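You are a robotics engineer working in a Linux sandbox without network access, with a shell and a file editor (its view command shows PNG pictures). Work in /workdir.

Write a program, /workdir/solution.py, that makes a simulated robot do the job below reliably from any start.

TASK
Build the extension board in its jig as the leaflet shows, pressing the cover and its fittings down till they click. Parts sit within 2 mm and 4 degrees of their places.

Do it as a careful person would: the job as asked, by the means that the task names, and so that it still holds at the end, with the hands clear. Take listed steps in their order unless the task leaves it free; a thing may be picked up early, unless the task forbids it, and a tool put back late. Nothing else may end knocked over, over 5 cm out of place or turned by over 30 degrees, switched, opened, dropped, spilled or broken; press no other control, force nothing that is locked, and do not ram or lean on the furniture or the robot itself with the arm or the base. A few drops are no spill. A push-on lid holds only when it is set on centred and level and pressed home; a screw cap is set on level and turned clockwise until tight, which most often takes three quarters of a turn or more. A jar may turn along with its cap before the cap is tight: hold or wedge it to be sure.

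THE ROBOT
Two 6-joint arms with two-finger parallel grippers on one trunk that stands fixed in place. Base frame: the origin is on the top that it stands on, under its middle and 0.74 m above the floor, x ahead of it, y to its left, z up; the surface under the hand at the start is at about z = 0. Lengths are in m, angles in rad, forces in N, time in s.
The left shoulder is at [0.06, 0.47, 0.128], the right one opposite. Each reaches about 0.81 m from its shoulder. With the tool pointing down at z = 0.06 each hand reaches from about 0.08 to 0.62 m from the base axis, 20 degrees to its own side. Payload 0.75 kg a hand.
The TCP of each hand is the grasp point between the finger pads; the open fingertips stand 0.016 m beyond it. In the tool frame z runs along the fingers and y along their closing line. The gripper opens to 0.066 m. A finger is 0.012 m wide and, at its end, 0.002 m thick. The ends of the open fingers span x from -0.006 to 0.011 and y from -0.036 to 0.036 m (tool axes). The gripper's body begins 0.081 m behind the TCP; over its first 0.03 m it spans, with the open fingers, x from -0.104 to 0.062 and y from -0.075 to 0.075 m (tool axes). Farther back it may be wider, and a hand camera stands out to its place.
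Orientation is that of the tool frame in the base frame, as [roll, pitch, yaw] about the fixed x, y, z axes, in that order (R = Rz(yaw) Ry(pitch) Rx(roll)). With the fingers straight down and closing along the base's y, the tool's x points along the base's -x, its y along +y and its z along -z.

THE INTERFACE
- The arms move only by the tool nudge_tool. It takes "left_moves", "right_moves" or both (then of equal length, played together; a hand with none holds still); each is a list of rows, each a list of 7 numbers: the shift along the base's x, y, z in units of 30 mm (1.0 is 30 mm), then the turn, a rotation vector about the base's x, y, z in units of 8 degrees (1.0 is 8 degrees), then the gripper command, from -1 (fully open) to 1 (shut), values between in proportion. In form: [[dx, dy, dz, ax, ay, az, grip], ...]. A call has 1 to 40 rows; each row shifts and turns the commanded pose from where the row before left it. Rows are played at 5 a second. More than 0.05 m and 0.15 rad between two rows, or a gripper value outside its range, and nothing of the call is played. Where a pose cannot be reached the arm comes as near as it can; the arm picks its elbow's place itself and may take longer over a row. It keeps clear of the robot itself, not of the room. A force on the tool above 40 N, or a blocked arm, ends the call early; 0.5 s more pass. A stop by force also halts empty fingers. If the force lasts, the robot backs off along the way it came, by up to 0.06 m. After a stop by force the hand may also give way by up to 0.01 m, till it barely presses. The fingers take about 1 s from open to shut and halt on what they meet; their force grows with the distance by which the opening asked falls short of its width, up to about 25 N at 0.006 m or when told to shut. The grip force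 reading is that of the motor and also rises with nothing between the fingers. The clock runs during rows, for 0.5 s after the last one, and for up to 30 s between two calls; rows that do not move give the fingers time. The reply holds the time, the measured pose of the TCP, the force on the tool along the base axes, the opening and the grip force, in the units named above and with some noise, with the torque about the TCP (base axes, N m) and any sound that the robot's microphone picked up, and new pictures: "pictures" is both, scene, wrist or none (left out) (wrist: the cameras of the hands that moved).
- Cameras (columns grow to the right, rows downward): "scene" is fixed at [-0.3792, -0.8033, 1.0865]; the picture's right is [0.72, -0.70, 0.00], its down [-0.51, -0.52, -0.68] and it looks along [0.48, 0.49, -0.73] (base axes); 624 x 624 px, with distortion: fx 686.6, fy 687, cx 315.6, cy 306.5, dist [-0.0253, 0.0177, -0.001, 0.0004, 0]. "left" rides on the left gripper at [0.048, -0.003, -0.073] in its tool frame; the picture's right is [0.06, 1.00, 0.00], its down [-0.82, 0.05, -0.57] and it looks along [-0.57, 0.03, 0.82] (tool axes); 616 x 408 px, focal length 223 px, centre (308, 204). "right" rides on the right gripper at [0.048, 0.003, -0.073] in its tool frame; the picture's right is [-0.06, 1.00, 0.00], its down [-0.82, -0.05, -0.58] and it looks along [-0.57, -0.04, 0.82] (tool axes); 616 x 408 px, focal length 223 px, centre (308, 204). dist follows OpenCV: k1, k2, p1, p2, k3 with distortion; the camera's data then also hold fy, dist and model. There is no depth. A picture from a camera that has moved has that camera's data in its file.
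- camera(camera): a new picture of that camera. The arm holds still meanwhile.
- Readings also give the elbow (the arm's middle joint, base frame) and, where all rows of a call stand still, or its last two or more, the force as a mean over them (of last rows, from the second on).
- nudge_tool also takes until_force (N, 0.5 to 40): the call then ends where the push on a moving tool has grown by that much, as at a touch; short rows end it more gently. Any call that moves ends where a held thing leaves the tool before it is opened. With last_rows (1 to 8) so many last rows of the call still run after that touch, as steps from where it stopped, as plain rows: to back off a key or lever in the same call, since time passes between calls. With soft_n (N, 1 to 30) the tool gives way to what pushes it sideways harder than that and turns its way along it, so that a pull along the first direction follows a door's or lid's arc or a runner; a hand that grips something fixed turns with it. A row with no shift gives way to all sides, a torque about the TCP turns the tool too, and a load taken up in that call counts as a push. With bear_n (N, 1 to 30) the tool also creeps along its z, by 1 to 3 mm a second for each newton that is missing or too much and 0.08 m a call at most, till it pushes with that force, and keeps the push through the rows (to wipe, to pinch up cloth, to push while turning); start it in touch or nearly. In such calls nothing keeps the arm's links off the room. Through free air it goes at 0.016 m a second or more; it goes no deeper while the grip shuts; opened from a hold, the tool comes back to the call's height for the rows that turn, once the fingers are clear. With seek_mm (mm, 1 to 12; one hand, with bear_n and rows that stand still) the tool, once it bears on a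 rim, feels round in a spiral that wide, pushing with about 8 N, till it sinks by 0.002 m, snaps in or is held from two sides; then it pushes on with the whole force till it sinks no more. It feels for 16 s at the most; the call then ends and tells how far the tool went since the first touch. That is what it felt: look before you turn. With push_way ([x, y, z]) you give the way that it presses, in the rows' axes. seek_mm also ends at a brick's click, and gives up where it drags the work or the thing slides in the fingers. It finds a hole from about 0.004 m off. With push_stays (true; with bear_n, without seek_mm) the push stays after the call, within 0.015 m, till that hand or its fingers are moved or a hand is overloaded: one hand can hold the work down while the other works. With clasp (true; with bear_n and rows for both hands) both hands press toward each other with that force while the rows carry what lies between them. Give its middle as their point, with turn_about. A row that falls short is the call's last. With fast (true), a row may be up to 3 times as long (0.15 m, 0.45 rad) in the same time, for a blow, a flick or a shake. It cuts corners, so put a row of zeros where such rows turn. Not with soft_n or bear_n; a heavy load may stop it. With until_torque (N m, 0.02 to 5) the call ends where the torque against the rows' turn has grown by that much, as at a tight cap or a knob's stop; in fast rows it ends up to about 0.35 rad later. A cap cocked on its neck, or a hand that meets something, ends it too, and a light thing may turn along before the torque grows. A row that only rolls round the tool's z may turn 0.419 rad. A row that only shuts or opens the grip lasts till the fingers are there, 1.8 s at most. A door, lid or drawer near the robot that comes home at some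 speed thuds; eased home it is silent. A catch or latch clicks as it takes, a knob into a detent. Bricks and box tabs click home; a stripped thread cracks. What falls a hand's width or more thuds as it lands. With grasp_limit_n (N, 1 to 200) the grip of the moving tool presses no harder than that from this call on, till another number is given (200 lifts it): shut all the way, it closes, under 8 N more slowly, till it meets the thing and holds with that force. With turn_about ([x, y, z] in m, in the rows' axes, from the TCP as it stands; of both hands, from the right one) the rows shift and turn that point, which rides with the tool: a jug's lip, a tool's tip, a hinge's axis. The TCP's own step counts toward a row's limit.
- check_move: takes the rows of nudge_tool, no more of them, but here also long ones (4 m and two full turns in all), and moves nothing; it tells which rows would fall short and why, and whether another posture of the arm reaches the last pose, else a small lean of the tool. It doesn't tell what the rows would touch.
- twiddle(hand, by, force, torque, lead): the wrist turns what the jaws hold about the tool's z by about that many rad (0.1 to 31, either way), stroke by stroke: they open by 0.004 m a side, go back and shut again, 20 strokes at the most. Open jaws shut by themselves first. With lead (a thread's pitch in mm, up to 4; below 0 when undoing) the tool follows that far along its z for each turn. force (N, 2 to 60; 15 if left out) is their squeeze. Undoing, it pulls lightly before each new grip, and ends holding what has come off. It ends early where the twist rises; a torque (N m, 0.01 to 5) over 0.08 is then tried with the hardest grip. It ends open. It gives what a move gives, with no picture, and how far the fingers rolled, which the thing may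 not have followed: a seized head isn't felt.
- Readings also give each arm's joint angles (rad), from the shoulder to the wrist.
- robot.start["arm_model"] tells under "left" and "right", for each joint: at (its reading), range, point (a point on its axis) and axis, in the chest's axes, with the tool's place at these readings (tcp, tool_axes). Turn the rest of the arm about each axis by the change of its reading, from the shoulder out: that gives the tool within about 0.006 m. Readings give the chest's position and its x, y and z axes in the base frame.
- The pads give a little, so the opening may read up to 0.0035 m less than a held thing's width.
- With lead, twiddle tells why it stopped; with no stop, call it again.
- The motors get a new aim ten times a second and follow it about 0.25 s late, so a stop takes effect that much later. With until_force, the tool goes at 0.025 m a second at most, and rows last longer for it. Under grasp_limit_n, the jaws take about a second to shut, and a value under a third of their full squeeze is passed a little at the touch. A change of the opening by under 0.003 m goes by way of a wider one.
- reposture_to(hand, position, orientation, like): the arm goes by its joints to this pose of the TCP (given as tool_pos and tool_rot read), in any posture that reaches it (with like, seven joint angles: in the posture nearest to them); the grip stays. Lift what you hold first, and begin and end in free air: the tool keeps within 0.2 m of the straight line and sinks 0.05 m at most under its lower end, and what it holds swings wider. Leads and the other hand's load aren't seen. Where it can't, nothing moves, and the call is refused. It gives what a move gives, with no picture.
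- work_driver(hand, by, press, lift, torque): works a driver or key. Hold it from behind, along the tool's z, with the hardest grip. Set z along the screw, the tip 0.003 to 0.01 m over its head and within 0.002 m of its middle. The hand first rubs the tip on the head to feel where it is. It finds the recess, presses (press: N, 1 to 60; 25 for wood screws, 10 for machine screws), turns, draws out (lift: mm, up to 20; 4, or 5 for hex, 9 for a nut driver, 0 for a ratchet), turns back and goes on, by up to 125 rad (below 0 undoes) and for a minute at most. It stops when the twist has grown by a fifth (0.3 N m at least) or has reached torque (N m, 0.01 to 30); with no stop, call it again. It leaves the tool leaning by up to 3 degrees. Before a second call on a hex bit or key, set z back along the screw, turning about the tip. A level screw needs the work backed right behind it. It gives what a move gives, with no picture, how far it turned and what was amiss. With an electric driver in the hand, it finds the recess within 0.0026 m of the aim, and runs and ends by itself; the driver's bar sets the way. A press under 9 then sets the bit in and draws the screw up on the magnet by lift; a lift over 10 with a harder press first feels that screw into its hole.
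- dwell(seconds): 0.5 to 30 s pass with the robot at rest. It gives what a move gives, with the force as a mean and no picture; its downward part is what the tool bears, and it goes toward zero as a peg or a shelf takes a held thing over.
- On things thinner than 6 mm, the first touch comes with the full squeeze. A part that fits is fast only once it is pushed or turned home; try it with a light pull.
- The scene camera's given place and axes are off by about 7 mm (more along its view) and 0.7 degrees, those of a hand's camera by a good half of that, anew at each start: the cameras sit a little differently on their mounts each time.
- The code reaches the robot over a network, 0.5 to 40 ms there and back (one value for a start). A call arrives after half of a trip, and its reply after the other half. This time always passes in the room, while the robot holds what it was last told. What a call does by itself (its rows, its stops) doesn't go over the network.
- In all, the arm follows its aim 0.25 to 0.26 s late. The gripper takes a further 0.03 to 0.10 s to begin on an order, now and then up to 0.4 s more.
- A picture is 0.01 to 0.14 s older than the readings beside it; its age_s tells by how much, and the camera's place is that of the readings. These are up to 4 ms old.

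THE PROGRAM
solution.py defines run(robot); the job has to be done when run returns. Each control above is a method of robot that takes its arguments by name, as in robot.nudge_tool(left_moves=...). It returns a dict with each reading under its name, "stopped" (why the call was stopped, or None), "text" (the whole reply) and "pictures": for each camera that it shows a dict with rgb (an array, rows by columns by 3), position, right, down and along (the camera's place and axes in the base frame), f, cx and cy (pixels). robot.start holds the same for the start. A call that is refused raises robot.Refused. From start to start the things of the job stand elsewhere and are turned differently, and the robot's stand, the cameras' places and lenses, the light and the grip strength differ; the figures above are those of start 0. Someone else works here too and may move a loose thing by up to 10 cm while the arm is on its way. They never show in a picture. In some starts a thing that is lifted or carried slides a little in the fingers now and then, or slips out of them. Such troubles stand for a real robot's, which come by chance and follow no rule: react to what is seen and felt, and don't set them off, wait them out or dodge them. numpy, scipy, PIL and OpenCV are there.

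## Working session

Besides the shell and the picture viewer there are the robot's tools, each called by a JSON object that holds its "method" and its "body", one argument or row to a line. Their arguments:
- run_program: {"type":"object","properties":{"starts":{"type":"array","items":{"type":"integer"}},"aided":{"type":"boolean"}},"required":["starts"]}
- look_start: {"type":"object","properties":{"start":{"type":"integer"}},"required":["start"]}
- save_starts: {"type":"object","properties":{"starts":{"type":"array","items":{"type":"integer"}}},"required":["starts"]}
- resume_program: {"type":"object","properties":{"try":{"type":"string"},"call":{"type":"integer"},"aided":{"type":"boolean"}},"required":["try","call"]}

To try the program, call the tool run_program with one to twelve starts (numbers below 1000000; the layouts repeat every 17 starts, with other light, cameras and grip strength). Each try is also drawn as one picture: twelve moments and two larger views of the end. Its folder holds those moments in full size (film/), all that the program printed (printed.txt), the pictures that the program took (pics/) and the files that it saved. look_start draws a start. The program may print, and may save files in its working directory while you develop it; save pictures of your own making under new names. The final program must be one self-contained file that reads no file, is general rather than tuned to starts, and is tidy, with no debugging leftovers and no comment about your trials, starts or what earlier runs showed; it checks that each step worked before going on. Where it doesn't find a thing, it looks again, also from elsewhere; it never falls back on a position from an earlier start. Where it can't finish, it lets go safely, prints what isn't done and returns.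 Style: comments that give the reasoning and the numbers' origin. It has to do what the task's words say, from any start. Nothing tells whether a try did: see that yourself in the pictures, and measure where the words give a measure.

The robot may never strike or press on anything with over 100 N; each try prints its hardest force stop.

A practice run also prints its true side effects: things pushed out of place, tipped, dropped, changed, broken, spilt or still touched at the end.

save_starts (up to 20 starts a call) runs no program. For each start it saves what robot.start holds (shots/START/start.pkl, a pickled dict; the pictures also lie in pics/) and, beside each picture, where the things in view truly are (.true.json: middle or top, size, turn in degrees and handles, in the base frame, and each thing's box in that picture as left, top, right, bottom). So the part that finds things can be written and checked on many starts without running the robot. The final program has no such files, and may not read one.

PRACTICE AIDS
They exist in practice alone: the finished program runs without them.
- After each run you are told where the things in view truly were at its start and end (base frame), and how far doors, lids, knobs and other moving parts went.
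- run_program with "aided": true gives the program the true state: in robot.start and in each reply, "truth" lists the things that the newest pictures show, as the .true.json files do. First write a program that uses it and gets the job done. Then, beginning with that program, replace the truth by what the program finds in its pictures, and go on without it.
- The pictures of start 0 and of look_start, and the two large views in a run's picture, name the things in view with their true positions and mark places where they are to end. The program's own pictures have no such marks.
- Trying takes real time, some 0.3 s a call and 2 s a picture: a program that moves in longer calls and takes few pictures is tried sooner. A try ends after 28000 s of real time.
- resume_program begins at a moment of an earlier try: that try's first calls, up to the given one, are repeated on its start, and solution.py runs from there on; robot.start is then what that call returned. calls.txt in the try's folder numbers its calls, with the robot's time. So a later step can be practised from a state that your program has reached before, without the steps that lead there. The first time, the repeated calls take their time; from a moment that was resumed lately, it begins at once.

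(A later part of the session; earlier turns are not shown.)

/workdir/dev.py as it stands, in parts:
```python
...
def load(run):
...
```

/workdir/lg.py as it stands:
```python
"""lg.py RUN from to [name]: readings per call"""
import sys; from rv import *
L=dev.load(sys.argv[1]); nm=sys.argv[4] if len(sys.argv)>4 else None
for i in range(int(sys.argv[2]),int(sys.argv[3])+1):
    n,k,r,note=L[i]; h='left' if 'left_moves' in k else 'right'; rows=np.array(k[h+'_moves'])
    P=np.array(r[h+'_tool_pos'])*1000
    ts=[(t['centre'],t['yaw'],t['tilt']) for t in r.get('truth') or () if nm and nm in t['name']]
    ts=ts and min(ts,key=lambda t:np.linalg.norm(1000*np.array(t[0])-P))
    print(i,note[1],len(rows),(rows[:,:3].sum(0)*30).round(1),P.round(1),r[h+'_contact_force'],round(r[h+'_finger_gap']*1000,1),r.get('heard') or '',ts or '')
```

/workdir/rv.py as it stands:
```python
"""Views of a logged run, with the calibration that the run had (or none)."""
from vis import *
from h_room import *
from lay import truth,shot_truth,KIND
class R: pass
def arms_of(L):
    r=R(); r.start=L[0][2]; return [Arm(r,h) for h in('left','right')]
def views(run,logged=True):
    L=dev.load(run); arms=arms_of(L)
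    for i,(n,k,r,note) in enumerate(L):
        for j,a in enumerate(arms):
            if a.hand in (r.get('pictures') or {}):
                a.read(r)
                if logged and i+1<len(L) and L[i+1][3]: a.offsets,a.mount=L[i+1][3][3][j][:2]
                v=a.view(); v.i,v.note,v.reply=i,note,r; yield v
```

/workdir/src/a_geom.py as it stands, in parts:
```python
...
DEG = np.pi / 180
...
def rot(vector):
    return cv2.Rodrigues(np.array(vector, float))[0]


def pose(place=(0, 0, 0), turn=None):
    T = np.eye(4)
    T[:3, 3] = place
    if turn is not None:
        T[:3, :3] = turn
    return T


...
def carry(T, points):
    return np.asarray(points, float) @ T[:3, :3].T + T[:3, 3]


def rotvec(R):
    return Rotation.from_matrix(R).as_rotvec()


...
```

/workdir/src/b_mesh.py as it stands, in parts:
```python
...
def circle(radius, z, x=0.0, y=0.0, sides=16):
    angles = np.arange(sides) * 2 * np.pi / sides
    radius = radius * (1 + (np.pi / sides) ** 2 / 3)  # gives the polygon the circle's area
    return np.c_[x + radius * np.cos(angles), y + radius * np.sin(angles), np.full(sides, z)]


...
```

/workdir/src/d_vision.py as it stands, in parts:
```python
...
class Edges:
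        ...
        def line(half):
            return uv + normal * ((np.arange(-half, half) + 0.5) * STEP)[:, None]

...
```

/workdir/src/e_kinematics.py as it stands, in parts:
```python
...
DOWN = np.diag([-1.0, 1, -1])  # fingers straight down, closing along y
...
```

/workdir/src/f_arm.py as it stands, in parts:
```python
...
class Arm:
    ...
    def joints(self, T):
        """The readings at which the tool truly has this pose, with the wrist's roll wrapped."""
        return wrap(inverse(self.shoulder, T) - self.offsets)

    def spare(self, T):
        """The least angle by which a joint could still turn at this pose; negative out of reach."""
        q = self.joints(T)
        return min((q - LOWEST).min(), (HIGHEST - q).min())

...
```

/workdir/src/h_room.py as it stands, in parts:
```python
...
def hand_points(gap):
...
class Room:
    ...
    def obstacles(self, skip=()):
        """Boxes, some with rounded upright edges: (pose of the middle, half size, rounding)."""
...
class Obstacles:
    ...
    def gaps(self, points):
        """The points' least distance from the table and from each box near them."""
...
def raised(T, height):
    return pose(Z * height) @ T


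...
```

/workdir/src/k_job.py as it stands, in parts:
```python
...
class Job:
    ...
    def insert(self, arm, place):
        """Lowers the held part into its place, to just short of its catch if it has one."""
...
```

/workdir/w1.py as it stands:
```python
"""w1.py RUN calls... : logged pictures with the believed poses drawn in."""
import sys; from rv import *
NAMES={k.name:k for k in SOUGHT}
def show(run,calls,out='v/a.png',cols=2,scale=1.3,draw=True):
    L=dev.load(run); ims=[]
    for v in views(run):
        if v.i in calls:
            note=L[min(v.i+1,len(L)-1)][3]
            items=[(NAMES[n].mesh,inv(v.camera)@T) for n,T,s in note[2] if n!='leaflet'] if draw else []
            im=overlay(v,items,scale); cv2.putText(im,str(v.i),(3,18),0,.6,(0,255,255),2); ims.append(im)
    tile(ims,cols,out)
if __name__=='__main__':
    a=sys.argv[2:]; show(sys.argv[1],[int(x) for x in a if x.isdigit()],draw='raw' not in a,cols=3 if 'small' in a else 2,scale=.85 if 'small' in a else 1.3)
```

```bash
cd /workdir && awk '$1>=150 && $1<=175' runs/022_start20/trace.txt | cut -c1-170 | head -40; echo; awk '$1>=40 && $1<=58' runs/022_start22/trace.txt | cut -c1-170 | head -50
```

```text
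151 in [-0.9 -0.4 0.2 -0.1 0.1 0.0] () [-0.3 4.2 0.4 0.8 1.0 0.2]
155 reg 0.46 1555 [-0.6 -0.2 -0.4 -0.1 0.0 0.1]
155 board 0.39 1146 [0.7 0.4 0.1 0.1 0.0 -0.0]
155 seat terminal block 0.58 0.58 152 1.30 [-0.1 -0.1 1.1 0.0 -0.1 0.2] [0.1 -0.1 1.2 -0.1 -0.2 0.6]
155 truth [-1.4 4.1 1.0 0.9 0.0 0.0]
155 == cover 517.20
155 plan cover right 0.39 66 [409.8 -23.5 0.0] [4.0 0.0 -26.5 -0.0 -0.0 -180.0] [299.9 20.9 21.8]
157 reg 0.57 1968 [-1.4 1.5 0.5 0.2 0.0 -0.0]
157 board 0.54 1630 [0.6 0.4 0.0 -0.0 -0.0 0.1]
157 fit strip stand 0 0.86 0.61 443 169.89 [323.1 -281.8 0.0]
157 lost cover 0.12 0.62 [410.0 -23.3 0.0]
157 EV setback cover hover the cover is not where it was
157 == cover 522.90
159 reg 0.61 1962 [-1.4 1.1 0.7 0.1 0.0 -0.0]
159 board 0.53 1650 [0.5 0.4 0.1 -0.0 -0.0 0.1]
159 fit strip stand 0 0.84 0.57 445 181.98 [323.8 -281.6 0.0]
160 reg 0.55 1537 [-0.2 -0.3 0.6 -0.1 0.1 -0.0]
160 board 0.54 1127 [0.0 0.4 0.1 0.0 0.0 0.0]
160 fit leaflet 0 0.68 0.48 191 65.28 [528.3 131.2 0.0]
160 fit strip stand 0 0.70 0.64 359 194.09 [321.0 -278.3 0.0]
160 reject socket 0 0.34 0.16 86 0.14 [643.9 -68.8 0.0]
160 reject socket 0 0.29 0.23 99 0.18 [669.2 -68.4 0.0]
160 fit switch 0 0.21 0.59 38 2.87 [403.3 222.5 0.0]
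161 reg 0.60 1159 [-0.2 -0.6 0.5 -0.1 0.1 0.1]
161 board 0.62 832 [0.1 0.4 -0.0 -0.0 0.0 0.1]
161 fit leaflet 0 0.71 0.45 456 74.96 [528.6 140.4 0.0]
161 fit strip stand 0 0.79 0.69 330 206.59 [323.4 -279.8 0.0]
161 fit cover 0 0.37 0.59 468 6.13 [411.1 -25.7 0.0]
161 new cover 0 1.01 [409.9 -22.8 0.5]
161 reject socket 0 0.41 0.24 72 0.29 [648.6 -69.2 0.0]
161 reject socket 0 0.40 0.22 69 0.07 [622.4 -70.3 0.0]
161 reject socket 0 0.30 0.23 63 0.01 [595.9 -77.8 0.0]
161 plan cover right 0.40 66 [410.0 -22.6 0.0] [4.0 0.0 -26.5 -0.0 -0.0 -180.0] [300.4 21.4 22.0]
162 reg 0.55 1955 [-0.5 1.1 -0.1 0.2 0.0 -0.1]
162 board 0.52 1621 [-0.0 0.4 0.2 0.0 -0.1 0.1]
162 fit strip stand 0 0.86 0.61 412 218.92 [323.6 -281.6 0.0]
162 reject cover 0 0.21 0.53 787 14.36 [409.9 -24.2 0.0]
162 lost cover 0.21 0.79 [410.1 -22.6 0.0]
162 EV setback cover hover the cover is not where it was
162 == cover 522.90

41 EV adrift [-0.2 -3.2 -4.3 4.7 0.7 -13.9]
42 reg 0.54 2416 [0.1 -0.5 0.7 -0.2 -0.0 0.2]
42 board 0.53 1723 [-0.2 -0.2 0.0 -0.1 0.0 -0.1]
42 seat shell 0.57 0.58 1553 0.63 [-0.3 -0.3 -0.1 0.7 -0.1 -0.2] [0.1 -0.0 0.1 -0.6 0.0 0.1]
42 truth [-3.9 -3.1 -0.5 -0.5 0.0 0.3]
42 == red strip 152.10
42 plan red strip right 0.38 20 [138.8 -301.0 0.0] [42.0 0.0 -30.0 0.0 0.0 0.0] [287.1 -101.5 14.6]
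44 fit strip stand 0 0.59 0.42 572 48.47 [336.9 -373.1 0.0]
44 fit red strip 0 0.62 0.34 525 15.34 [140.2 -300.2 0.0]
44 plan red strip right -0.63 20 [140.2 -299.4 0.0] [42.0 0.0 -30.0 0.0 0.0 0.0] [287.1 -101.5 14.6]
45 fit red strip 0 0.54 0.30 610 22.70 [140.4 -299.3 0.0]
45 reject black strip 0 0.26 0.09 352 1.64 [137.7 -352.1 0.0]
45 plan red strip right -0.63 20 [140.1 -299.4 0.0] [42.0 0.0 -30.0 0.0 0.0 0.0] [287.1 -101.5 14.6]
46 home [-0.6 -0.5 1.4] 0.21
48 EV setback red strip descend the fingers do not get down beside the red strip
48 == red strip 160.10
50 fit strip stand 0 0.52 0.34 554 56.42 [335.9 -371.8 0.0]
50 plan red strip right 0.37 20 [140.1 -299.4 0.0] [42.0 0.0 -30.0 0.0 0.0 0.0] [287.1 -101.5 14.6]
51 fit strip stand 0 0.61 0.43 731 68.15 [335.4 -370.1 0.0]
51 fit red strip 0 0.59 0.31 512 29.75 [139.7 -299.2 0.0]
51 plan red strip right -0.63 20 [139.6 -299.5 0.0] [42.0 0.0 -30.0 0.0 0.0 0.0] [287.1 -101.5 14.6]
52 fit red strip 0 0.57 0.33 594 37.74 [139.9 -299.6 0.0]
52 reject black strip 0 0.28 0.10 299 1.80 [137.8 -352.3 0.0]
52 plan red strip right -0.63 20 [140.0 -299.1 0.0] [42.0 0.0 -30.0 0.0 0.0 0.0] [287.1 -101.5 14.6]
53 home [0.4 -0.2 -2.0] 0.31
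55 EV setback red strip descend the fingers do not get down beside the red strip
55 == red strip 160.10
57 fit strip stand 0 0.53 0.35 552 76.29 [335.6 -372.2 0.0]
57 plan red strip right 0.37 20 [140.0 -299.1 0.0] [42.0 0.0 -30.0 0.0 0.0 0.0] [287.1 -101.5 14.6]
58 fit strip stand 0 0.60 0.42 739 87.68 [334.7 -369.9 0.0]
58 fit red strip 0 0.63 0.36 514 46.00 [139.9 -299.0 0.0]
58 plan red strip right -0.63 20 [139.6 -299.9 0.0] [42.0 0.0 -30.0 0.0 0.0 0.0] [287.1 -101.5 14.6]
```

```bash
cd /workdir && export OMP_NUM_THREADS=1 OPENBLAS_NUM_THREADS=1; python w1.py 022_start20 157 160 161 162 raw
```

```text
(no output)
```

View /workdir/v/a.png

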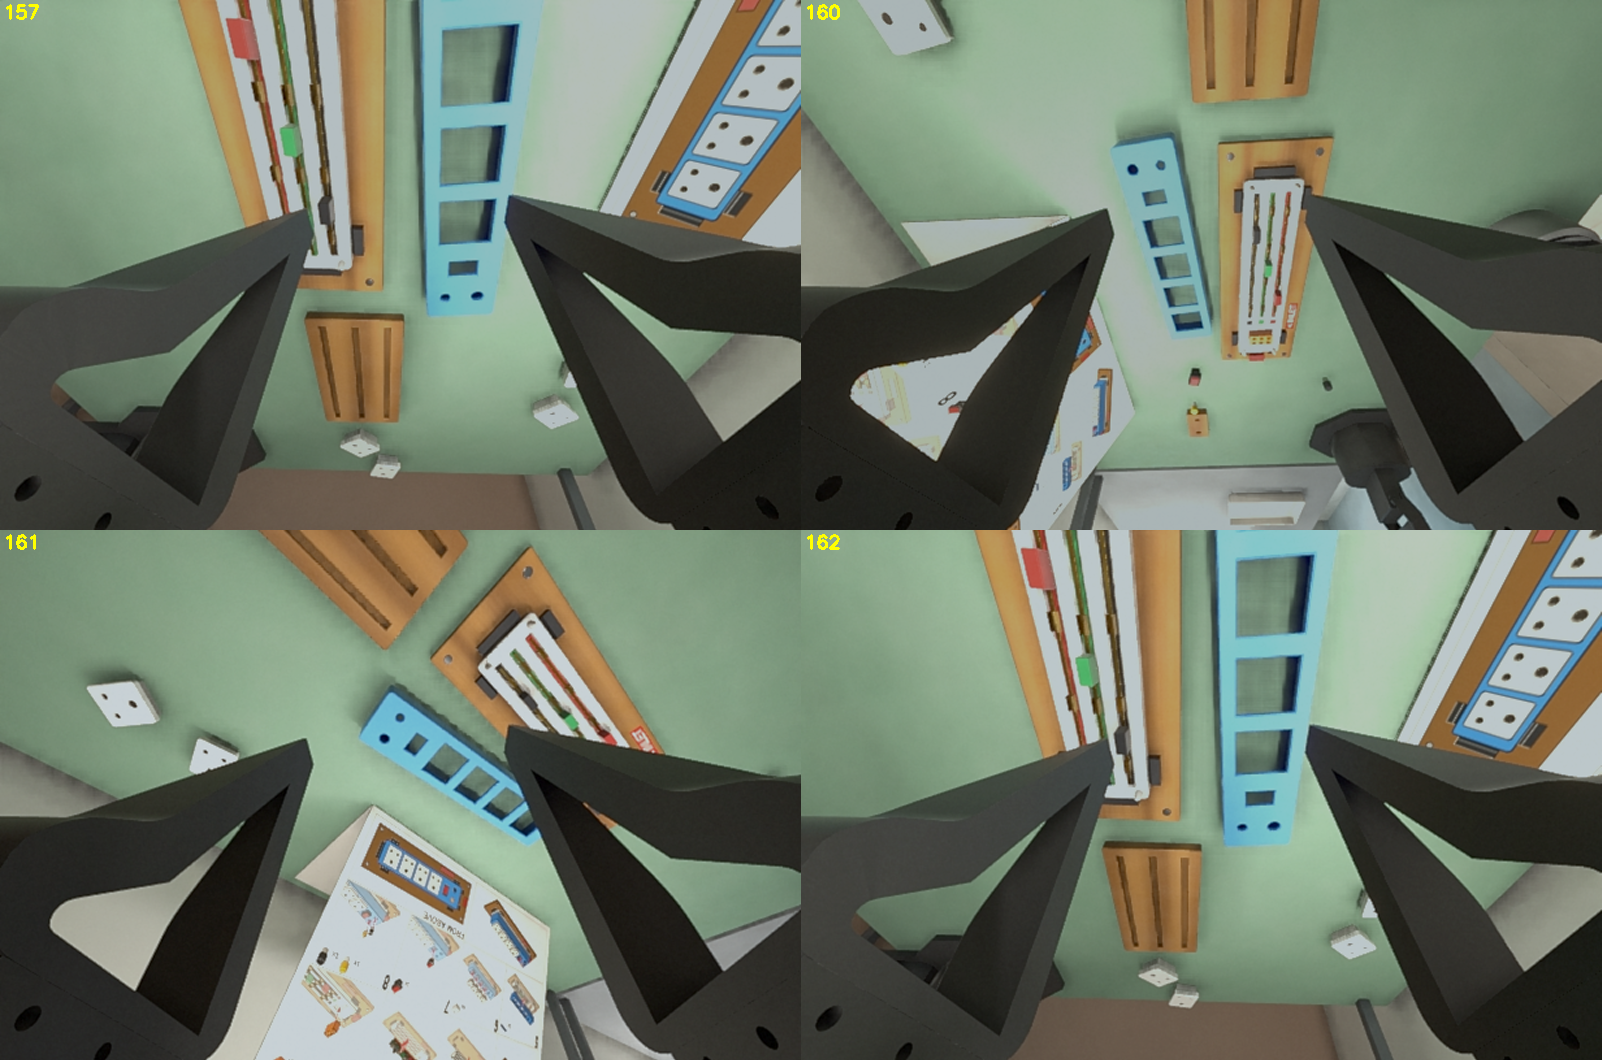

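```bash
cd /workdir && export OMP_NUM_THREADS=1 OPENBLAS_NUM_THREADS=1; cat > y1.py <<'E'
from rv import *
for v in views('022_start20'):
    if v.i in (157,):
        raw=v.reply['pictures']['right']['rgb']
        for name,(x,y) in dict(cover=(435,150),cover2=(450,112),cover3=(470,240),white=(330,130),leaf=(650,110),t1=(560,60),t2=(600,40),t3=(620,20),t4=(540,150),t5=(100,150),t6=(250,250),t7=(400,100),wood=(370,150),wood2=(350,350)).items():
            x,y=int(x/1.3),int(y/1.3); print(name,raw[y-1:y+2,x-1:x+2].mean((0,1)).round(),v.rgb[y-1:y+2,x-1:x+2].mean((0,1)).round())
        print(np.percentile(v.rgb.reshape(-1,3),[99,99.9,100],axis=0))
import glob,os
for run in sorted(glob.glob('runs/02[12]*')):
    out=[]
    for v in views(os.path.basename(run)):
        raw=v.reply['pictures'][v.arm.hand]['rgb']
        out.append(np.r_[np.percentile(v.rgb.reshape(-1,3),99.7,axis=0),np.percentile(raw.reshape(-1,3),99.7,axis=0)])
    print(run,*np.percentile(out,[10,50,90],axis=0).round().astype(int))
E
python y1.py
```

```text
cover [165. 254. 254.] [107. 177. 181.]
cover2 [167. 254. 255.] [109. 177. 181.]
cover3 [100. 134. 133.] [65. 93. 95.]
white [255. 254. 252.] [166. 177. 179.]
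leaf [248. 248. 245.] [161. 173. 174.]
t1 [245. 255. 230.] [159. 177. 164.]
t2 [254. 254. 238.] [166. 177. 169.]
t3 [255. 254. 243.] [166. 177. 172.]
t4 [233. 254. 218.] [151. 177. 154.]
t5 [172. 206. 159.] [112. 144. 113.]
t6 [74. 74. 69.] [48. 51. 49.]
t7 [185. 216. 170.] [120. 150. 121.]
wood [255. 190.  97.] [166. 132.  69.]
wood2 [202. 126.  63.] [132.  88.  45.]
[[165.98 177.61 180.97]
 [165.98 177.61 180.97]
 [165.98 177.61 180.97]]
runs/021_start17 [234 230 226 206 203 192] [270 264 261 245 241 233] [313 310 319 255 255 251]
runs/021_start18 [226 225 236 215 209 198] [251 254 262 230 223 219] [272 274 290 255 253 253]
runs/021_start19 [260 250 242 168 163 162] [305 296 289 222 216 218] [317 307 315 248 238 235]
runs/021_start20 [163 177 175 222 216 210] [190 199 203 255 255 255] [259 256 254 255 255 255]
runs/022_start17 [217 215 202 181 176 157] [280 273 266 238 235 227] [315 312 312 255 255 254]
runs/022_start19 [232 227 199 158 152 152] [275 266 261 206 201 200] [325 320 318 232 222 224]
runs/022_start20 [161 173 173 215 211 209] [190 202 206 255 255 255] [275 273 268 255 255 255]
runs/022_start21 [225 224 214 187 192 181] [272 267 250 238 238 243] [312 306 289 255 255 255]
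runs/022_start22 [205 214 237 195 190 204] [239 236 257 227 217 223] [277 275 287 250 239 233]
runs/022_start23 [229 225 212 214 210 198] [268 262 262 245 243 243] [317 316 304 255 255 255]
```

```bash
cd /workdir && export OMP_NUM_THREADS=1 OPENBLAS_NUM_THREADS=1; python lg.py 022_start22 43 56 'red con'; python w1.py 022_start22 44 45 50 51; cat lay.py | head -40
```

```text
43 hover 34 [ 17.2 550.  132.4] [290.3 474.8 201.2] [5.3, -1.9, 1.2] 64.3  ([0.134, -0.303, 0.012], 90.0, 0)
44 hover 19 [-146.3  131.4 -114.5] [ 134.1 -349.1   86.3] [-0.4, 1.0, 2.2] 19.9  ([0.134, -0.303, 0.012], 90.0, 0)
45 close 7 [  2.3   0.2 -41.6] [ 134.7 -348.6   44.9] [-1.2, 0.2, 3.2] 19.9  ([0.134, -0.303, 0.012], 90.0, 0)
46 descend 8 [-0.7  0.4 -3.6] [ 136.4 -348.6   40.9] [1.7, 0.2, 3.4] 19.9  ([0.134, -0.303, 0.012], 90.0, 0)
47 descend 6 [-0. -0. -6.] [ 136.1 -348.5   37.3] [2.2, -1.2, 3.1] 19.9  ([0.134, -0.303, 0.012], 90.0, 0)
48 descend 4 [ 0.   0.  -3.6] [ 135.9 -348.6   37.1] [2.0, -0.7, 2.3] 19.9  ([0.134, -0.303, 0.012], 90.0, 0)
49 recover 5 [ 2.2  4.5 48.6] [ 135.2 -347.2   80.9] [0.6, -0.9, -3.9] 19.9  ([0.134, -0.303, 0.012], 90.0, 0)
50 recover 1 [0. 0. 0.] [ 135.2 -347.1   81. ] [0.5, -0.9, -4.2] 19.9  ([0.134, -0.303, 0.012], 90.0, 0)
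51 hover 3 [ 0.8 -1.9 11.5] [ 134.3 -348.1   92.6] [-1.6, 1.6, -4.2] 19.9  ([0.134, -0.303, 0.012], 90.0, 0)
52 close 7 [ -2.4  -4.4 -48.7] [ 134.8 -349.3   48.9] [-0.2, 1.0, 2.2] 19.9  ([0.134, -0.303, 0.012], 90.0, 0)
53 descend 8 [-0.4  1.  -4.8] [ 135.4 -348.6   44.2] [1.6, -0.5, 3.1] 19.9  ([0.134, -0.303, 0.012], 90.0, 0)
54 descend 6 [-0. -0. -6.] [ 135.3 -348.8   38.6] [1.5, -0.1, 3.1] 19.9  ([0.134, -0.303, 0.012], 90.0, 0)
55 descend 5 [ 0.  -0.  -5.6] [ 135.1 -349.    38.4] [1.5, -0.1, 3.2] 19.9  ([0.134, -0.303, 0.012], 90.0, 0)
56 recover 5 [ 2.1  4.  48.3] [ 135.8 -347.8   81.8] [0.2, 0.2, -3.9] 19.9  ([0.134, -0.303, 0.012], 90.0, 0)
import sys,json; sys.path.insert(0,'/workdir/src')
sys.path.insert(0,"/workdir"); from d_vision import *
KIND={'white lower shell':SHELL,'red contact strip':STRIPS['red'],'green contact strip':STRIPS['green'],'black contact strip':STRIPS['black'],'terminal block':TERMINAL,'blue cover':COVER,'socket insert':SOCKET,'switch module':SWITCH,'fuse holder':FUSE,'pilot lens':LENS,'strip stand':STAND,'small parts stand':BLOCK,'leaflet':LEAFLET}
def truth(things):
    out=[]
    for t in things:
        if t['name'] not in KIND: continue
        k=KIND[t['name']]; T=flat(t['centre'][0]*1000,t['centre'][1]*1000,t['foot_top_z'][0]*1000,t['yaw']*DEG)
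        if k is SHELL: T=T@flat(1.5,0)
        if k is LEAFLET: T=T@flat(0,-96.5)
        out.append((k,T))
        if k is BLOCK: out.append((JIG,flat(T[0,3]-105,T[1,3]-370,0,-90*DEG)))
    return out
def shot_truth(s):
    out={}
    for c in('scene','left','right'):
        for t in json.load(open(f'/workdir/shots/{s}/pics/000_{c}.true.json'))['things']: out[t['name'],tuple(t['centre'])]=t
    return truth(out.values())
def plan(items,k=0.3,W=(-150,800),H=(-750,750)):
    im=np.full((int((W[1]-W[0])*k),int((H[1]-H[0])*k),3),(110,140,110),np.uint8)
    px=lambda p:np.round(np.c_[(H[1]-p[:,1])*k,(W[1]-p[:,0])*k]).astype(np.int32)
    for c,r in(((60,470),105),((60,-470),105),((0,0),50)): cv2.circle(im,tuple(px(np.array([c]))[0].tolist()),int(r*k),(40,40,40),-1)
    for kind,T in sorted(items,key=lambda i:i[1][2,3]+(i[0].top if i[0] is not LEAFLET else 0)):
        for f,c,n in sorted(zip(kind.mesh.faces,kind.mesh.colours,kind.mesh.normals),key=lambda a:a[0][0][:,2].mean()):
            if n[2]>.3: cv2.fillConvexPoly(im,px(carry(T,f[0])),c[::-1].tolist())
    return im
if __name__=='__main__':
    ims=[]
    for s in range(17):
        im=plan(shot_truth(s),.27); cv2.putText(im,str(s),(3,18),0,.6,(0,0,0),2); ims.append(cv2.copyMakeBorder(im,1,1,1,1,0))
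    while len(ims)%4: ims.append(ims[0]*0)
    cv2.imwrite('v/a.png',np.vstack([np.hstack(ims[i:i+4]) for i in range(0,len(ims),4)]))
```

View /workdir/v/a.png

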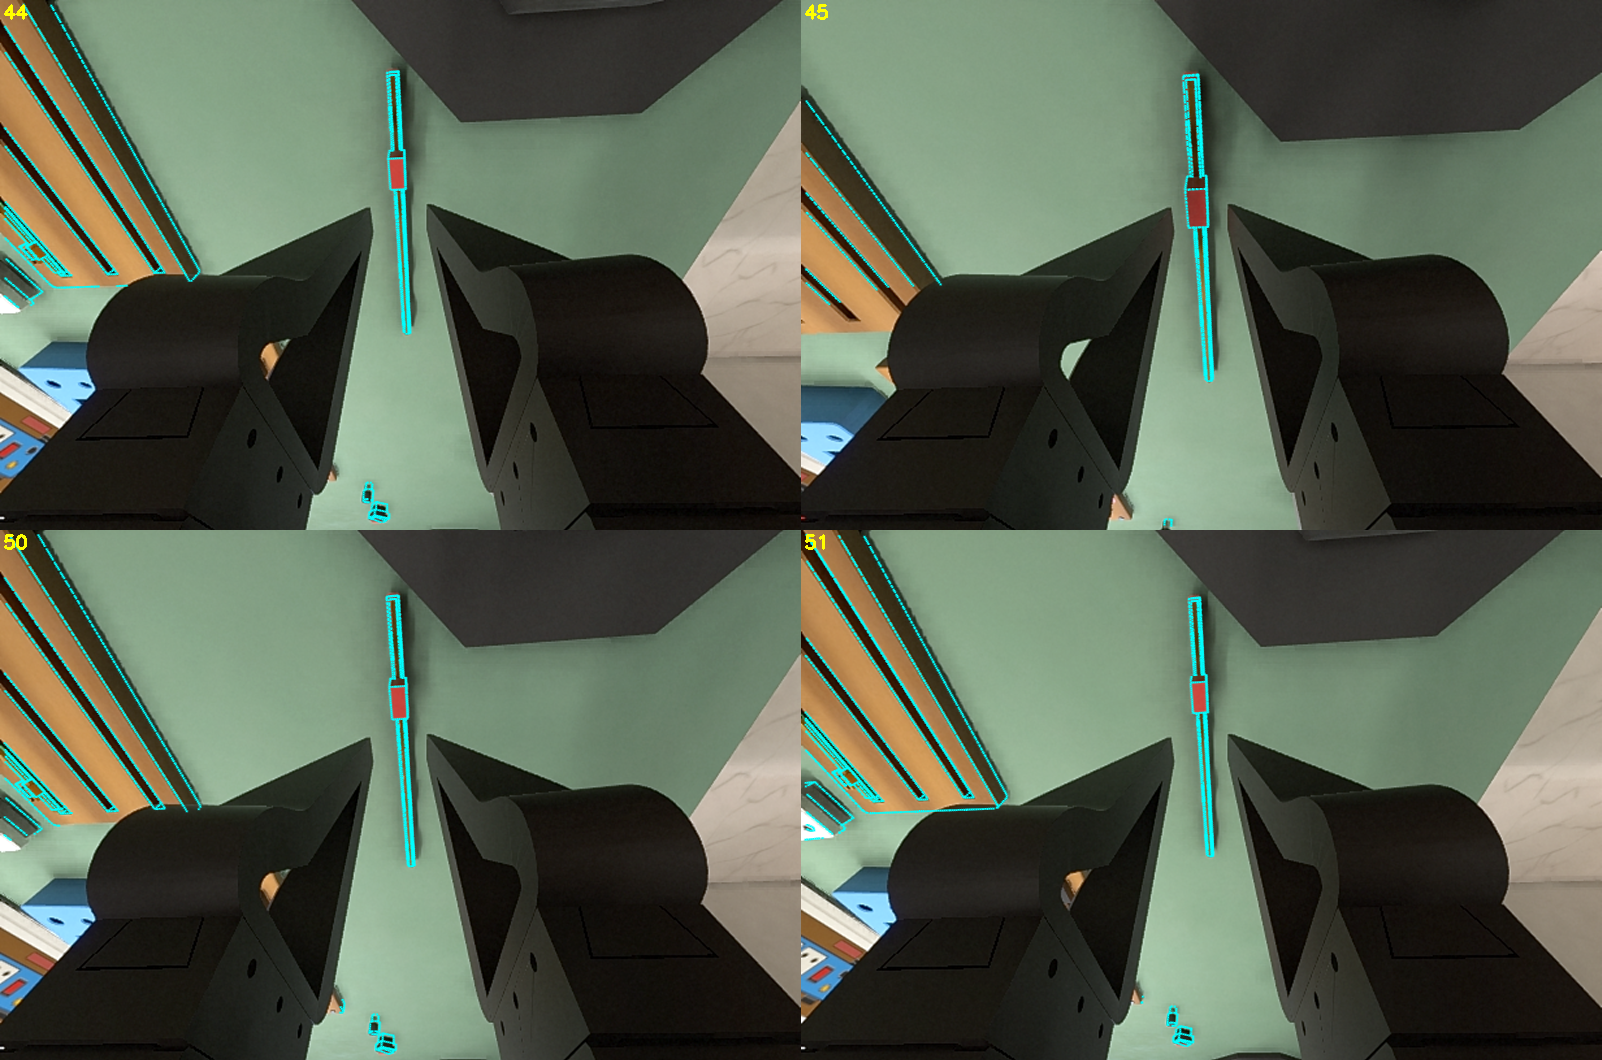

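```bash
cd /workdir && export OMP_NUM_THREADS=1 OPENBLAS_NUM_THREADS=1; cat > y1.py <<'E'
from rv import *
L=dev.load('022_start22')
for i in (47,48): print(L[i][2]['text'][:900]); print([k for k in L[i][2]])
import glob,os,re,collections
C=collections.Counter()
for run in sorted(glob.glob('runs/0[12]*')):
    try: L=dev.load(os.path.basename(run))
    except Exception as e: continue
    for i,(n,k,r,note) in enumerate(L):
        for key in r:
            C[key]+=1
print([ (k,c) for k,c in C.items() if c<3000])
E
python y1.py
```

```text
time: 171.6
left_tool_pos: [0.289, 0.475, 0.2007]
left_tool_rot: [-3.129, 0.007, 3.141]
left_contact_force: [2.6, -0.7, -0.3]
left_torque: [0.02, 0.0, 0.11]
left_finger_gap: 0.0643
left_grasp_force: 0.0
left_joint angles: [-0.033, -0.431, 0.0, 2.084, 0.012, 1.482, -0.035]
left_elbow: [-0.011, 0.4681, 0.4259]
right_tool_pos: [0.1361, -0.3485, 0.0373]
right_tool_rot: [3.115, -0.026, -1.558]
right_contact_force: [2.2, -1.2, 3.1]
right_torque: [-0.08, 0.02, 0.09]
right_finger_gap: 0.0199
right_grasp_force: 0.0
right_joint angles: [1.0, -0.48, 0.0, 2.716, 0.01, 0.942, -0.59]
right_elbow: [0.014, -0.5419, 0.4222]
right joints allow a turn about the tool's z of: [0.698, 0.0]
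chest position: [0.0, 0.0001, 0.128]
chest axes: [[1.0, 0.0, 0.0], [0.0, 1.0, 0.0], [0.0, 0.0, 1.0]]
['stopped', 'text', 'time', 'left_tool_pos', 'left_tool_rot', 'left_contact_force', 'left_torque', 'left_finger_gap', 'left_grasp_force', 'left_joint angles', 'left_elbow', 'right_tool_pos', 'right_tool_rot', 'right_contact_force', 'right_torque', 'right_finger_gap', 'right_grasp_force', 'right_joint angles', 'right_elbow', "right joints allow a turn about the tool's z of", 'chest position', 'chest axes', 'truth', 'pictures']
time: 172.9
left_tool_pos: [0.2889, 0.475, 0.2007]
left_tool_rot: [-3.129, 0.007, 3.141]
left_contact_force: [3.2, -0.4, -0.1]
left_torque: [0.05, -0.03, 0.1]
left_finger_gap: 0.0643
left_grasp_force: 0.2
left_joint angles: [-0.033, -0.431, 0.0, 2.084, 0.012, 1.482, -0.035]
left_elbow: [-0.011, 0.4681, 0.4259]
right_tool_pos: [0.1359, -0.3486, 0.0371]
right_tool_rot: [3.115, -0.026, -1.558]
right_contact_force: [2.0, -0.7, 2.3]
right_torque: [-0.14, 0.04, 0.11]
right_finger_gap: 0.0199
right_grasp_force: 0.0
right_joint angles: [1.0, -0.48, 0.0, 2.716, 0.01, 0.942, -0.59]
right_elbow: [0.014, -0.5419, 0.4222]
right joints allow a turn about the tool's z of: [0.698, 0.0]
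chest position: [0.0, 0.0001, 0.128]
chest axes: [[1.0, 0.0, 0.0], [0.0, 1.0, 0.0], [0.0, 0.0, 1.0]]
['stopped', 'text', 'time', 'left_tool_pos', 'left_tool_rot', 'left_contact_force', 'left_torque', 'left_finger_gap', 'left_grasp_force', 'left_joint angles', 'left_elbow', 'right_tool_pos', 'right_tool_rot', 'right_contact_force', 'right_torque', 'right_finger_gap', 'right_grasp_force', 'right_joint angles', 'right_elbow', "right joints allow a turn about the tool's z of", 'chest position', 'chest axes', 'truth', 'pictures']
[("left joints allow a turn about the tool's z of", 2696), ('arm_model', 25), ('heard', 63), ('refused', 4), ('stops so far', 1219), ('stopped in row 8 (right hand)', 2), ('right hand out of reach, approached as far as the arm can', 58), ('stopped in row 4 (right hand)', 2), ('left hand out of reach, approached as far as the arm can', 30), ('stopped in row 1 (right hand)', 1), ('stopped in row 2 (right hand)', 10), ('stopped in row 12 (right hand)', 1), ('stopped in row 3 (right hand)', 1), ('stopped in row 6 (left hand)', 1), ('the left tool went since the first touch', 17), ('stopped in row 6 (right hand)', 6), ('stopped in row 24 (right hand)', 1), ('the right tool went since the first touch', 60), ('stopped in row 5 (right hand)', 2), ('stopped in row 14 (left hand)', 1), ('stopped in row 2 (left hand)', 2), ('stopped in row 19 (right hand)', 1), ('stopped in row 10 (right hand)', 1)]
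```

```bash
cd /workdir && cat > solution.py <<'E'
import sys; sys.path.insert(0,'/workdir'); sys.path.insert(0,'/workdir/src')
from h_room import *
import pickle
def run(robot):
    arm=Arm(robot,'right'); rnd=np.random.default_rng(1); out=[]
    def row(a,b): return np.r_[(b-a)[:3,3]/30,rotvec(b[:3,:3]@a[:3,:3].T)/(8*DEG),0.4].tolist()
    T0=arm.tool; obs=Room().obstacles()
    while len(out)<500:
        mast=len(out)%5==4
        if mast: p=np.r_[rnd.uniform(30,200),rnd.uniform(-200,60),rnd.uniform(15,50)]
        else: p=arm.shoulder*[1,1,0]+rot(Z*rnd.uniform(-100,100)*DEG)@[rnd.uniform(115,215),0,rnd.uniform(15,50)]
        T=pose(p,rot(Z*rnd.uniform(-np.pi,np.pi))@rot(Y*rnd.uniform(-20,20)*DEG*(rnd.random()<.5))@DOWN)
        g=obs.gaps(carry(T,hand_points(20)))[1:]; g=g.min() if len(g) else 25
        if min(arm.spare(T),arm.spare(raised(T,60)))<.05 or g<-5 or (g>24 and rnd.random()<.7) or abs(arm.joints(T)[5]-arm.q[5])>2.6: continue
        mid=pose(arm.shoulder*[1,1,0]+rot(Z*arm.joints(T)[0])@[330 if not mast else 400,0,160],T[:3,:3]); mid0=pose(mid[:3,3],T0[:3,:3])
        ways=[T0,mid0,mid,raised(T,100),T]
        try: r=robot.check_move(right_moves=[row(a,b) for a,b in zip(ways,ways[1:])])
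        except robot.Refused as e: r={'text':'REFUSED '+str(e)}
        out.append((T,g,r['text']))
    pickle.dump(out,open('cm.pkl','wb'))
E
```

```text
(no output)
```

{"method": "run_program", "body": {
  "starts": [22],
  "aided": true
}}

```text
start 22: the program ran to its end; ended at 11 s after 500 calls; force stops 0; side effects: none; picture: runs/023_start22/film.png
truly, at the start (base frame, m): white lower shell middle [0.331, 0.301, 0.011], turned -93.0 degrees; red contact strip middle [0.134, -0.303, 0.012], turned 90.0 degrees; green contact strip middle [0.363, -0.375, 0.017], turned -90.0 degrees; black contact strip middle [0.421, -0.517, 0.012], turned 180.0 degrees; terminal block middle [0.519, 0.222, 0.01], turned -2.0 degrees; blue cover middle [0.429, -0.076, 0.014], turned 86.0 degrees; socket insert middle [0.545, -0.38, 0.01], turned 5.0 degrees; socket insert middle [0.434, -0.278, 0.01], turned -86.0 degrees; socket insert middle [0.451, -0.382, 0.01], turned 62.0 degrees; socket insert middle [0.506, -0.564, 0.01], turned -86.0 degrees; switch module middle [0.199, 0.234, 0.011], turned -130.0 degrees; fuse holder middle [0.207, 0.136, 0.011], turned -52.0 degrees; pilot lens middle [0.524, 0.336, 0.01], turned -61.0 degrees; strip stand middle [0.33, -0.375, 0.006], turned -90.0 degrees; leaflet middle [0.601, -0.04, 0.133], turned -87.0 degrees; small parts stand middle [0.405, 0.295, 0.007], turned -90.0 degrees
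truly, at the end (base frame, m): white lower shell middle [0.331, 0.301, 0.011], turned -93.0 degrees; red contact strip middle [0.134, -0.303, 0.012], turned 90.0 degrees; green contact strip middle [0.363, -0.375, 0.017], turned -90.0 degrees; black contact strip middle [0.421, -0.517, 0.012], turned 180.0 degrees; terminal block middle [0.519, 0.222, 0.01], turned -2.0 degrees; blue cover middle [0.429, -0.076, 0.014], turned 86.0 degrees; socket insert middle [0.545, -0.38, 0.01], turned 5.0 degrees; socket insert middle [0.434, -0.278, 0.01], turned -86.0 degrees; socket insert middle [0.451, -0.382, 0.01], turned 62.0 degrees; socket insert middle [0.506, -0.564, 0.01], turned -86.0 degrees; switch module middle [0.199, 0.234, 0.011], turned -130.0 degrees; fuse holder middle [0.207, 0.136, 0.011], turned -52.0 degrees; pilot lens middle [0.524, 0.336, 0.01], turned -61.0 degrees; strip stand middle [0.33, -0.375, 0.006], turned -90.0 degrees; leaflet middle [0.601, -0.04, 0.133], turned -87.0 degrees; small parts stand middle [0.405, 0.295, 0.007], turned -90.0 degrees
```

```bash
cd /workdir && export OMP_NUM_THREADS=1 OPENBLAS_NUM_THREADS=1; cat > y1.py <<'E'
from rv import *
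import pickle,re,collections
out=pickle.load(open('runs/023_start22/cm.pkl','rb'))
C=collections.Counter(re.sub(r'-?[\d.]+','#',t)[:260] for T,g,t in out)
for t,c in C.most_common(8): print(c,t)
print([t for T,g,t in out if 'short' in t][0])
E
python y1.py
```

```text
276 every row is in reach
141 right hand would fall short: row # (row #: the arm would meet the robot's body; short by # m and # rad; no clear posture reaches the last pose from here; it does with the tool turned by [#, #, #] rad about the base axes)
38 right hand would fall short: row # (row #: the arm would meet the robot's body; short by # m and # rad; no clear posture reaches the last pose from here)
25 right hand would fall short: row #, #, # (row #: joint # at its end (# is at the shoulder); short by # m and # rad; another posture of the arm reaches the last pose)
12 right hand would fall short: row #, #, # (row #: joint # at its end (# is at the shoulder); short by # m and # rad; no clear posture reaches the last pose from here; it does with the tool turned by [#, #, #] rad about the base axes)
2 right hand would fall short: row # (row #: the arm would meet the robot's body; short by # m and # rad; another posture of the arm reaches the last pose)
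2 right hand would fall short: row #, # (row #: the arm would meet the robot's body; short by # m and # rad; another posture of the arm reaches the last pose)
2 right hand would fall short: row # (row #: the arm would meet the other arm; short by # m and # rad; another posture of the arm reaches the last pose)
right hand would fall short: row 4 (row 4: the arm would meet the robot's body; short by 0.043 m and 0.0 rad; no clear posture reaches the last pose from here; it does with the tool turned by [-0.192, 0.175, 0.0] rad about the base axes)
```

```bash
cd /workdir && export OMP_NUM_THREADS=1 OPENBLAS_NUM_THREADS=1; cat > y1.py <<'E'
from rv import *
import pickle,re,collections
out=pickle.load(open('runs/023_start22/cm.pkl','rb'))
D=[]
for i,(T,g,t) in enumerate(out):
    if 'every row' in t: D.append((T,g,0,i%5==4))
    else:
        m=re.search(r"row (\d) \(row \d: the arm would meet the robot's body; short by ([\d.]+) m",t)
        if m and m[1]=='4': D.append((T,g,1000*float(m[2]),i%5==4))
for mast in (False,True):
    print('mast',mast)
    for lo in range(-5,26,3):
        s=[d[2] for d in D if d[3]==mast and lo<=d[1]<lo+3]; print(lo,len(s),sum(x>0 for x in s),np.round(np.sort(s)[-6:]))
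# where the hand points lie at the stop
im=np.full((800,1600,3),255,np.uint8)
sh=np.array([60,-470,0])
for T,g,s,mast in D:
    if mast or s>0: continue
    P=carry(T,hand_points(20))-sh; P=P[P[:,2]<200]
    for x,y,z in P:
        r=np.hypot(x,y)
        if r<200: cv2.circle(im,(int(r*4),int(790-z*3.5)),1,(0,150,0),-1)
        if z<160 and r<200: cv2.circle(im,(int(1200-y*2.5),int(500-x*2.5)),1,(0,150,0) if z>70 else (0,0,255),-1)
for r in range(0,200,20): cv2.putText(im,str(r),(r*4,799),0,.4,(0,0,0)); cv2.putText(im,str(r),(0,int(790-r*3.5)),0,.4,(0,0,0))
cv2.circle(im,(1200,500),180,(0,0,0)); cv2.circle(im,(1200,550),270,(0,0,0))
cv2.imwrite('v/a.png',im); pickle.dump(D,open('cm2.pkl','wb'))
E
python y1.py
```

```text
mast False
-5 25 23 [67. 67. 68. 72. 78. 79.]
-2 24 19 [49. 51. 62. 65. 68. 73.]
1 35 27 [59. 61. 63. 64. 69. 85.]
4 25 18 [42. 45. 50. 51. 62. 63.]
7 26 16 [38. 40. 42. 43. 50. 58.]
10 25 20 [33. 44. 49. 52. 54. 63.]
13 34 23 [43. 51. 55. 56. 56. 70.]
16 25 17 [30. 32. 36. 41. 43. 48.]
19 16 6 [ 8. 10. 22. 26. 28. 29.]
22 19 8 [12. 13. 15. 21. 33. 66.]
25 33 2 [0. 0. 0. 0. 3. 5.]
mast True
-5 2 0 [0 0]
-2 8 0 [0 0 0 0 0 0]
1 5 0 [0 0 0 0 0]
4 6 0 [0 0 0 0 0 0]
7 5 0 [0 0 0 0 0]
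10 6 0 [0 0 0 0 0 0]
13 4 0 [0 0 0 0]
16 7 0 [0 0 0 0 0 0]
19 3 0 [0 0 0]
22 2 0 [0 0]
25 33 0 [0 0 0 0 0 0]
```

View /workdir/v/a.png

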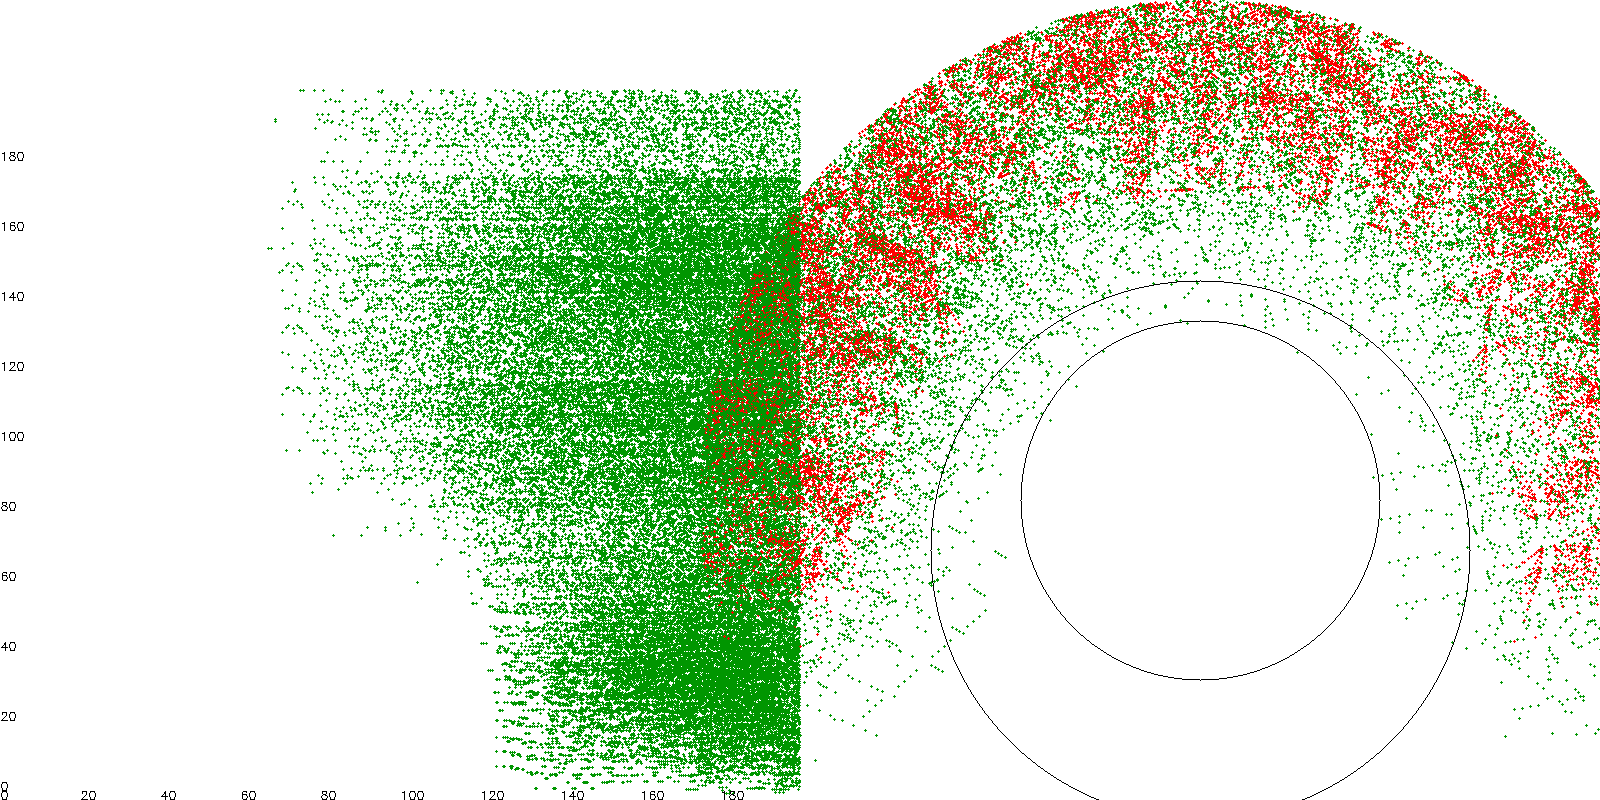

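```bash
cd /workdir && export OMP_NUM_THREADS=1 OPENBLAS_NUM_THREADS=1; cat > y1.py <<'E'
from rv import *
import pickle
D=[d for d in pickle.load(open('cm2.pkl','rb')) if not d[3]]
sh=np.array([60,-470,0])
ok=np.array([d[0] for d in D if d[2]==0]); st=np.array([raised(d[0],d[2]) for d in D if d[2]>0]); bad=np.array([d[0] for d in D if d[2]>0])
print(len(ok),len(st))
def pts(Ts,p): return np.einsum('nij,kj->nki',Ts[:,:3,:3],p)+Ts[:,None,:3,3]-sh
im=np.full((800,1600,3),255,np.uint8)
for k,z in enumerate((0,-90)):
  for Ts,c in((ok,(0,150,0)),(bad,(0,0,255))):
    for (x,y,h),T in zip(pts(Ts,np.array([[0,0,z]]))[:,0],Ts):
        q=(int(400+800*k-y*1.7),int(500-x*1.7)); cv2.circle(im,q,3,c,-1); cv2.line(im,q,(int(q[0]-14*T[1,0]),int(q[1]-14*T[0,0])),c)
  cv2.circle(im,(400+800*k,500),int(150*1.7),(0,0,0))
cv2.imwrite('v/a.png',im)
from scipy.optimize import differential_evolution as de
P=hand_points(20)[::2]
def sd(p,Ts,mode):
    cx,hx,hy,top,m=p[:5]
    if mode=='mine': Q=pts(Ts,P); r=0
    else: Q=pts(Ts,np.array([[p[5],0,p[6]],[p[8],0,p[9]]])); r=np.array([p[7],p[10]])
    o=np.stack([np.abs(Q[...,0]-cx)-hx,np.abs(Q[...,1])-hy,Q[...,2]-top],-1)
    return (np.linalg.norm(np.maximum(o,0),axis=-1)+np.minimum(o.max(-1),0)-m-r).min(1)
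for mode,b in(('mine',[(-50,30),(0,120),(0,120),(0,200),(0,120)]),('sph',[(-50,30),(0,120),(0,120),(0,200),(0,0.1),(-40,40),(-60,20),(0,120),(-60,60),(-200,-50),(0,150)])):
    f=lambda p:np.minimum(np.abs(sd(p,st,mode)),15).sum()+np.clip(-sd(p,ok,mode),0,15).sum()
    r=de(f,b,seed=0,maxiter=40 if mode=='mine' else 200,popsize=8,tol=1e-3); print(mode,r.x.round(),r.fun/len(st),(sd(r.x,ok,mode)<0).sum(),(sd(r.x,bad,mode)>0).sum(),np.percentile(sd(r.x,st,mode),[5,25,50,75,95]).round())
E
timeout 500 python y1.py
```

```text
192 180
mine [-38.  50.   9. 133.  70.] 5.911829486711563 33 70 [-8. -2.  1.  6. 13.]
sph [   2.   33.   31.   96.    0.   -7.  -58.  120.  -13. -187.  103.] 6.4026535916117915 23 58 [-12.  -3.   1.   5.  12.]
```

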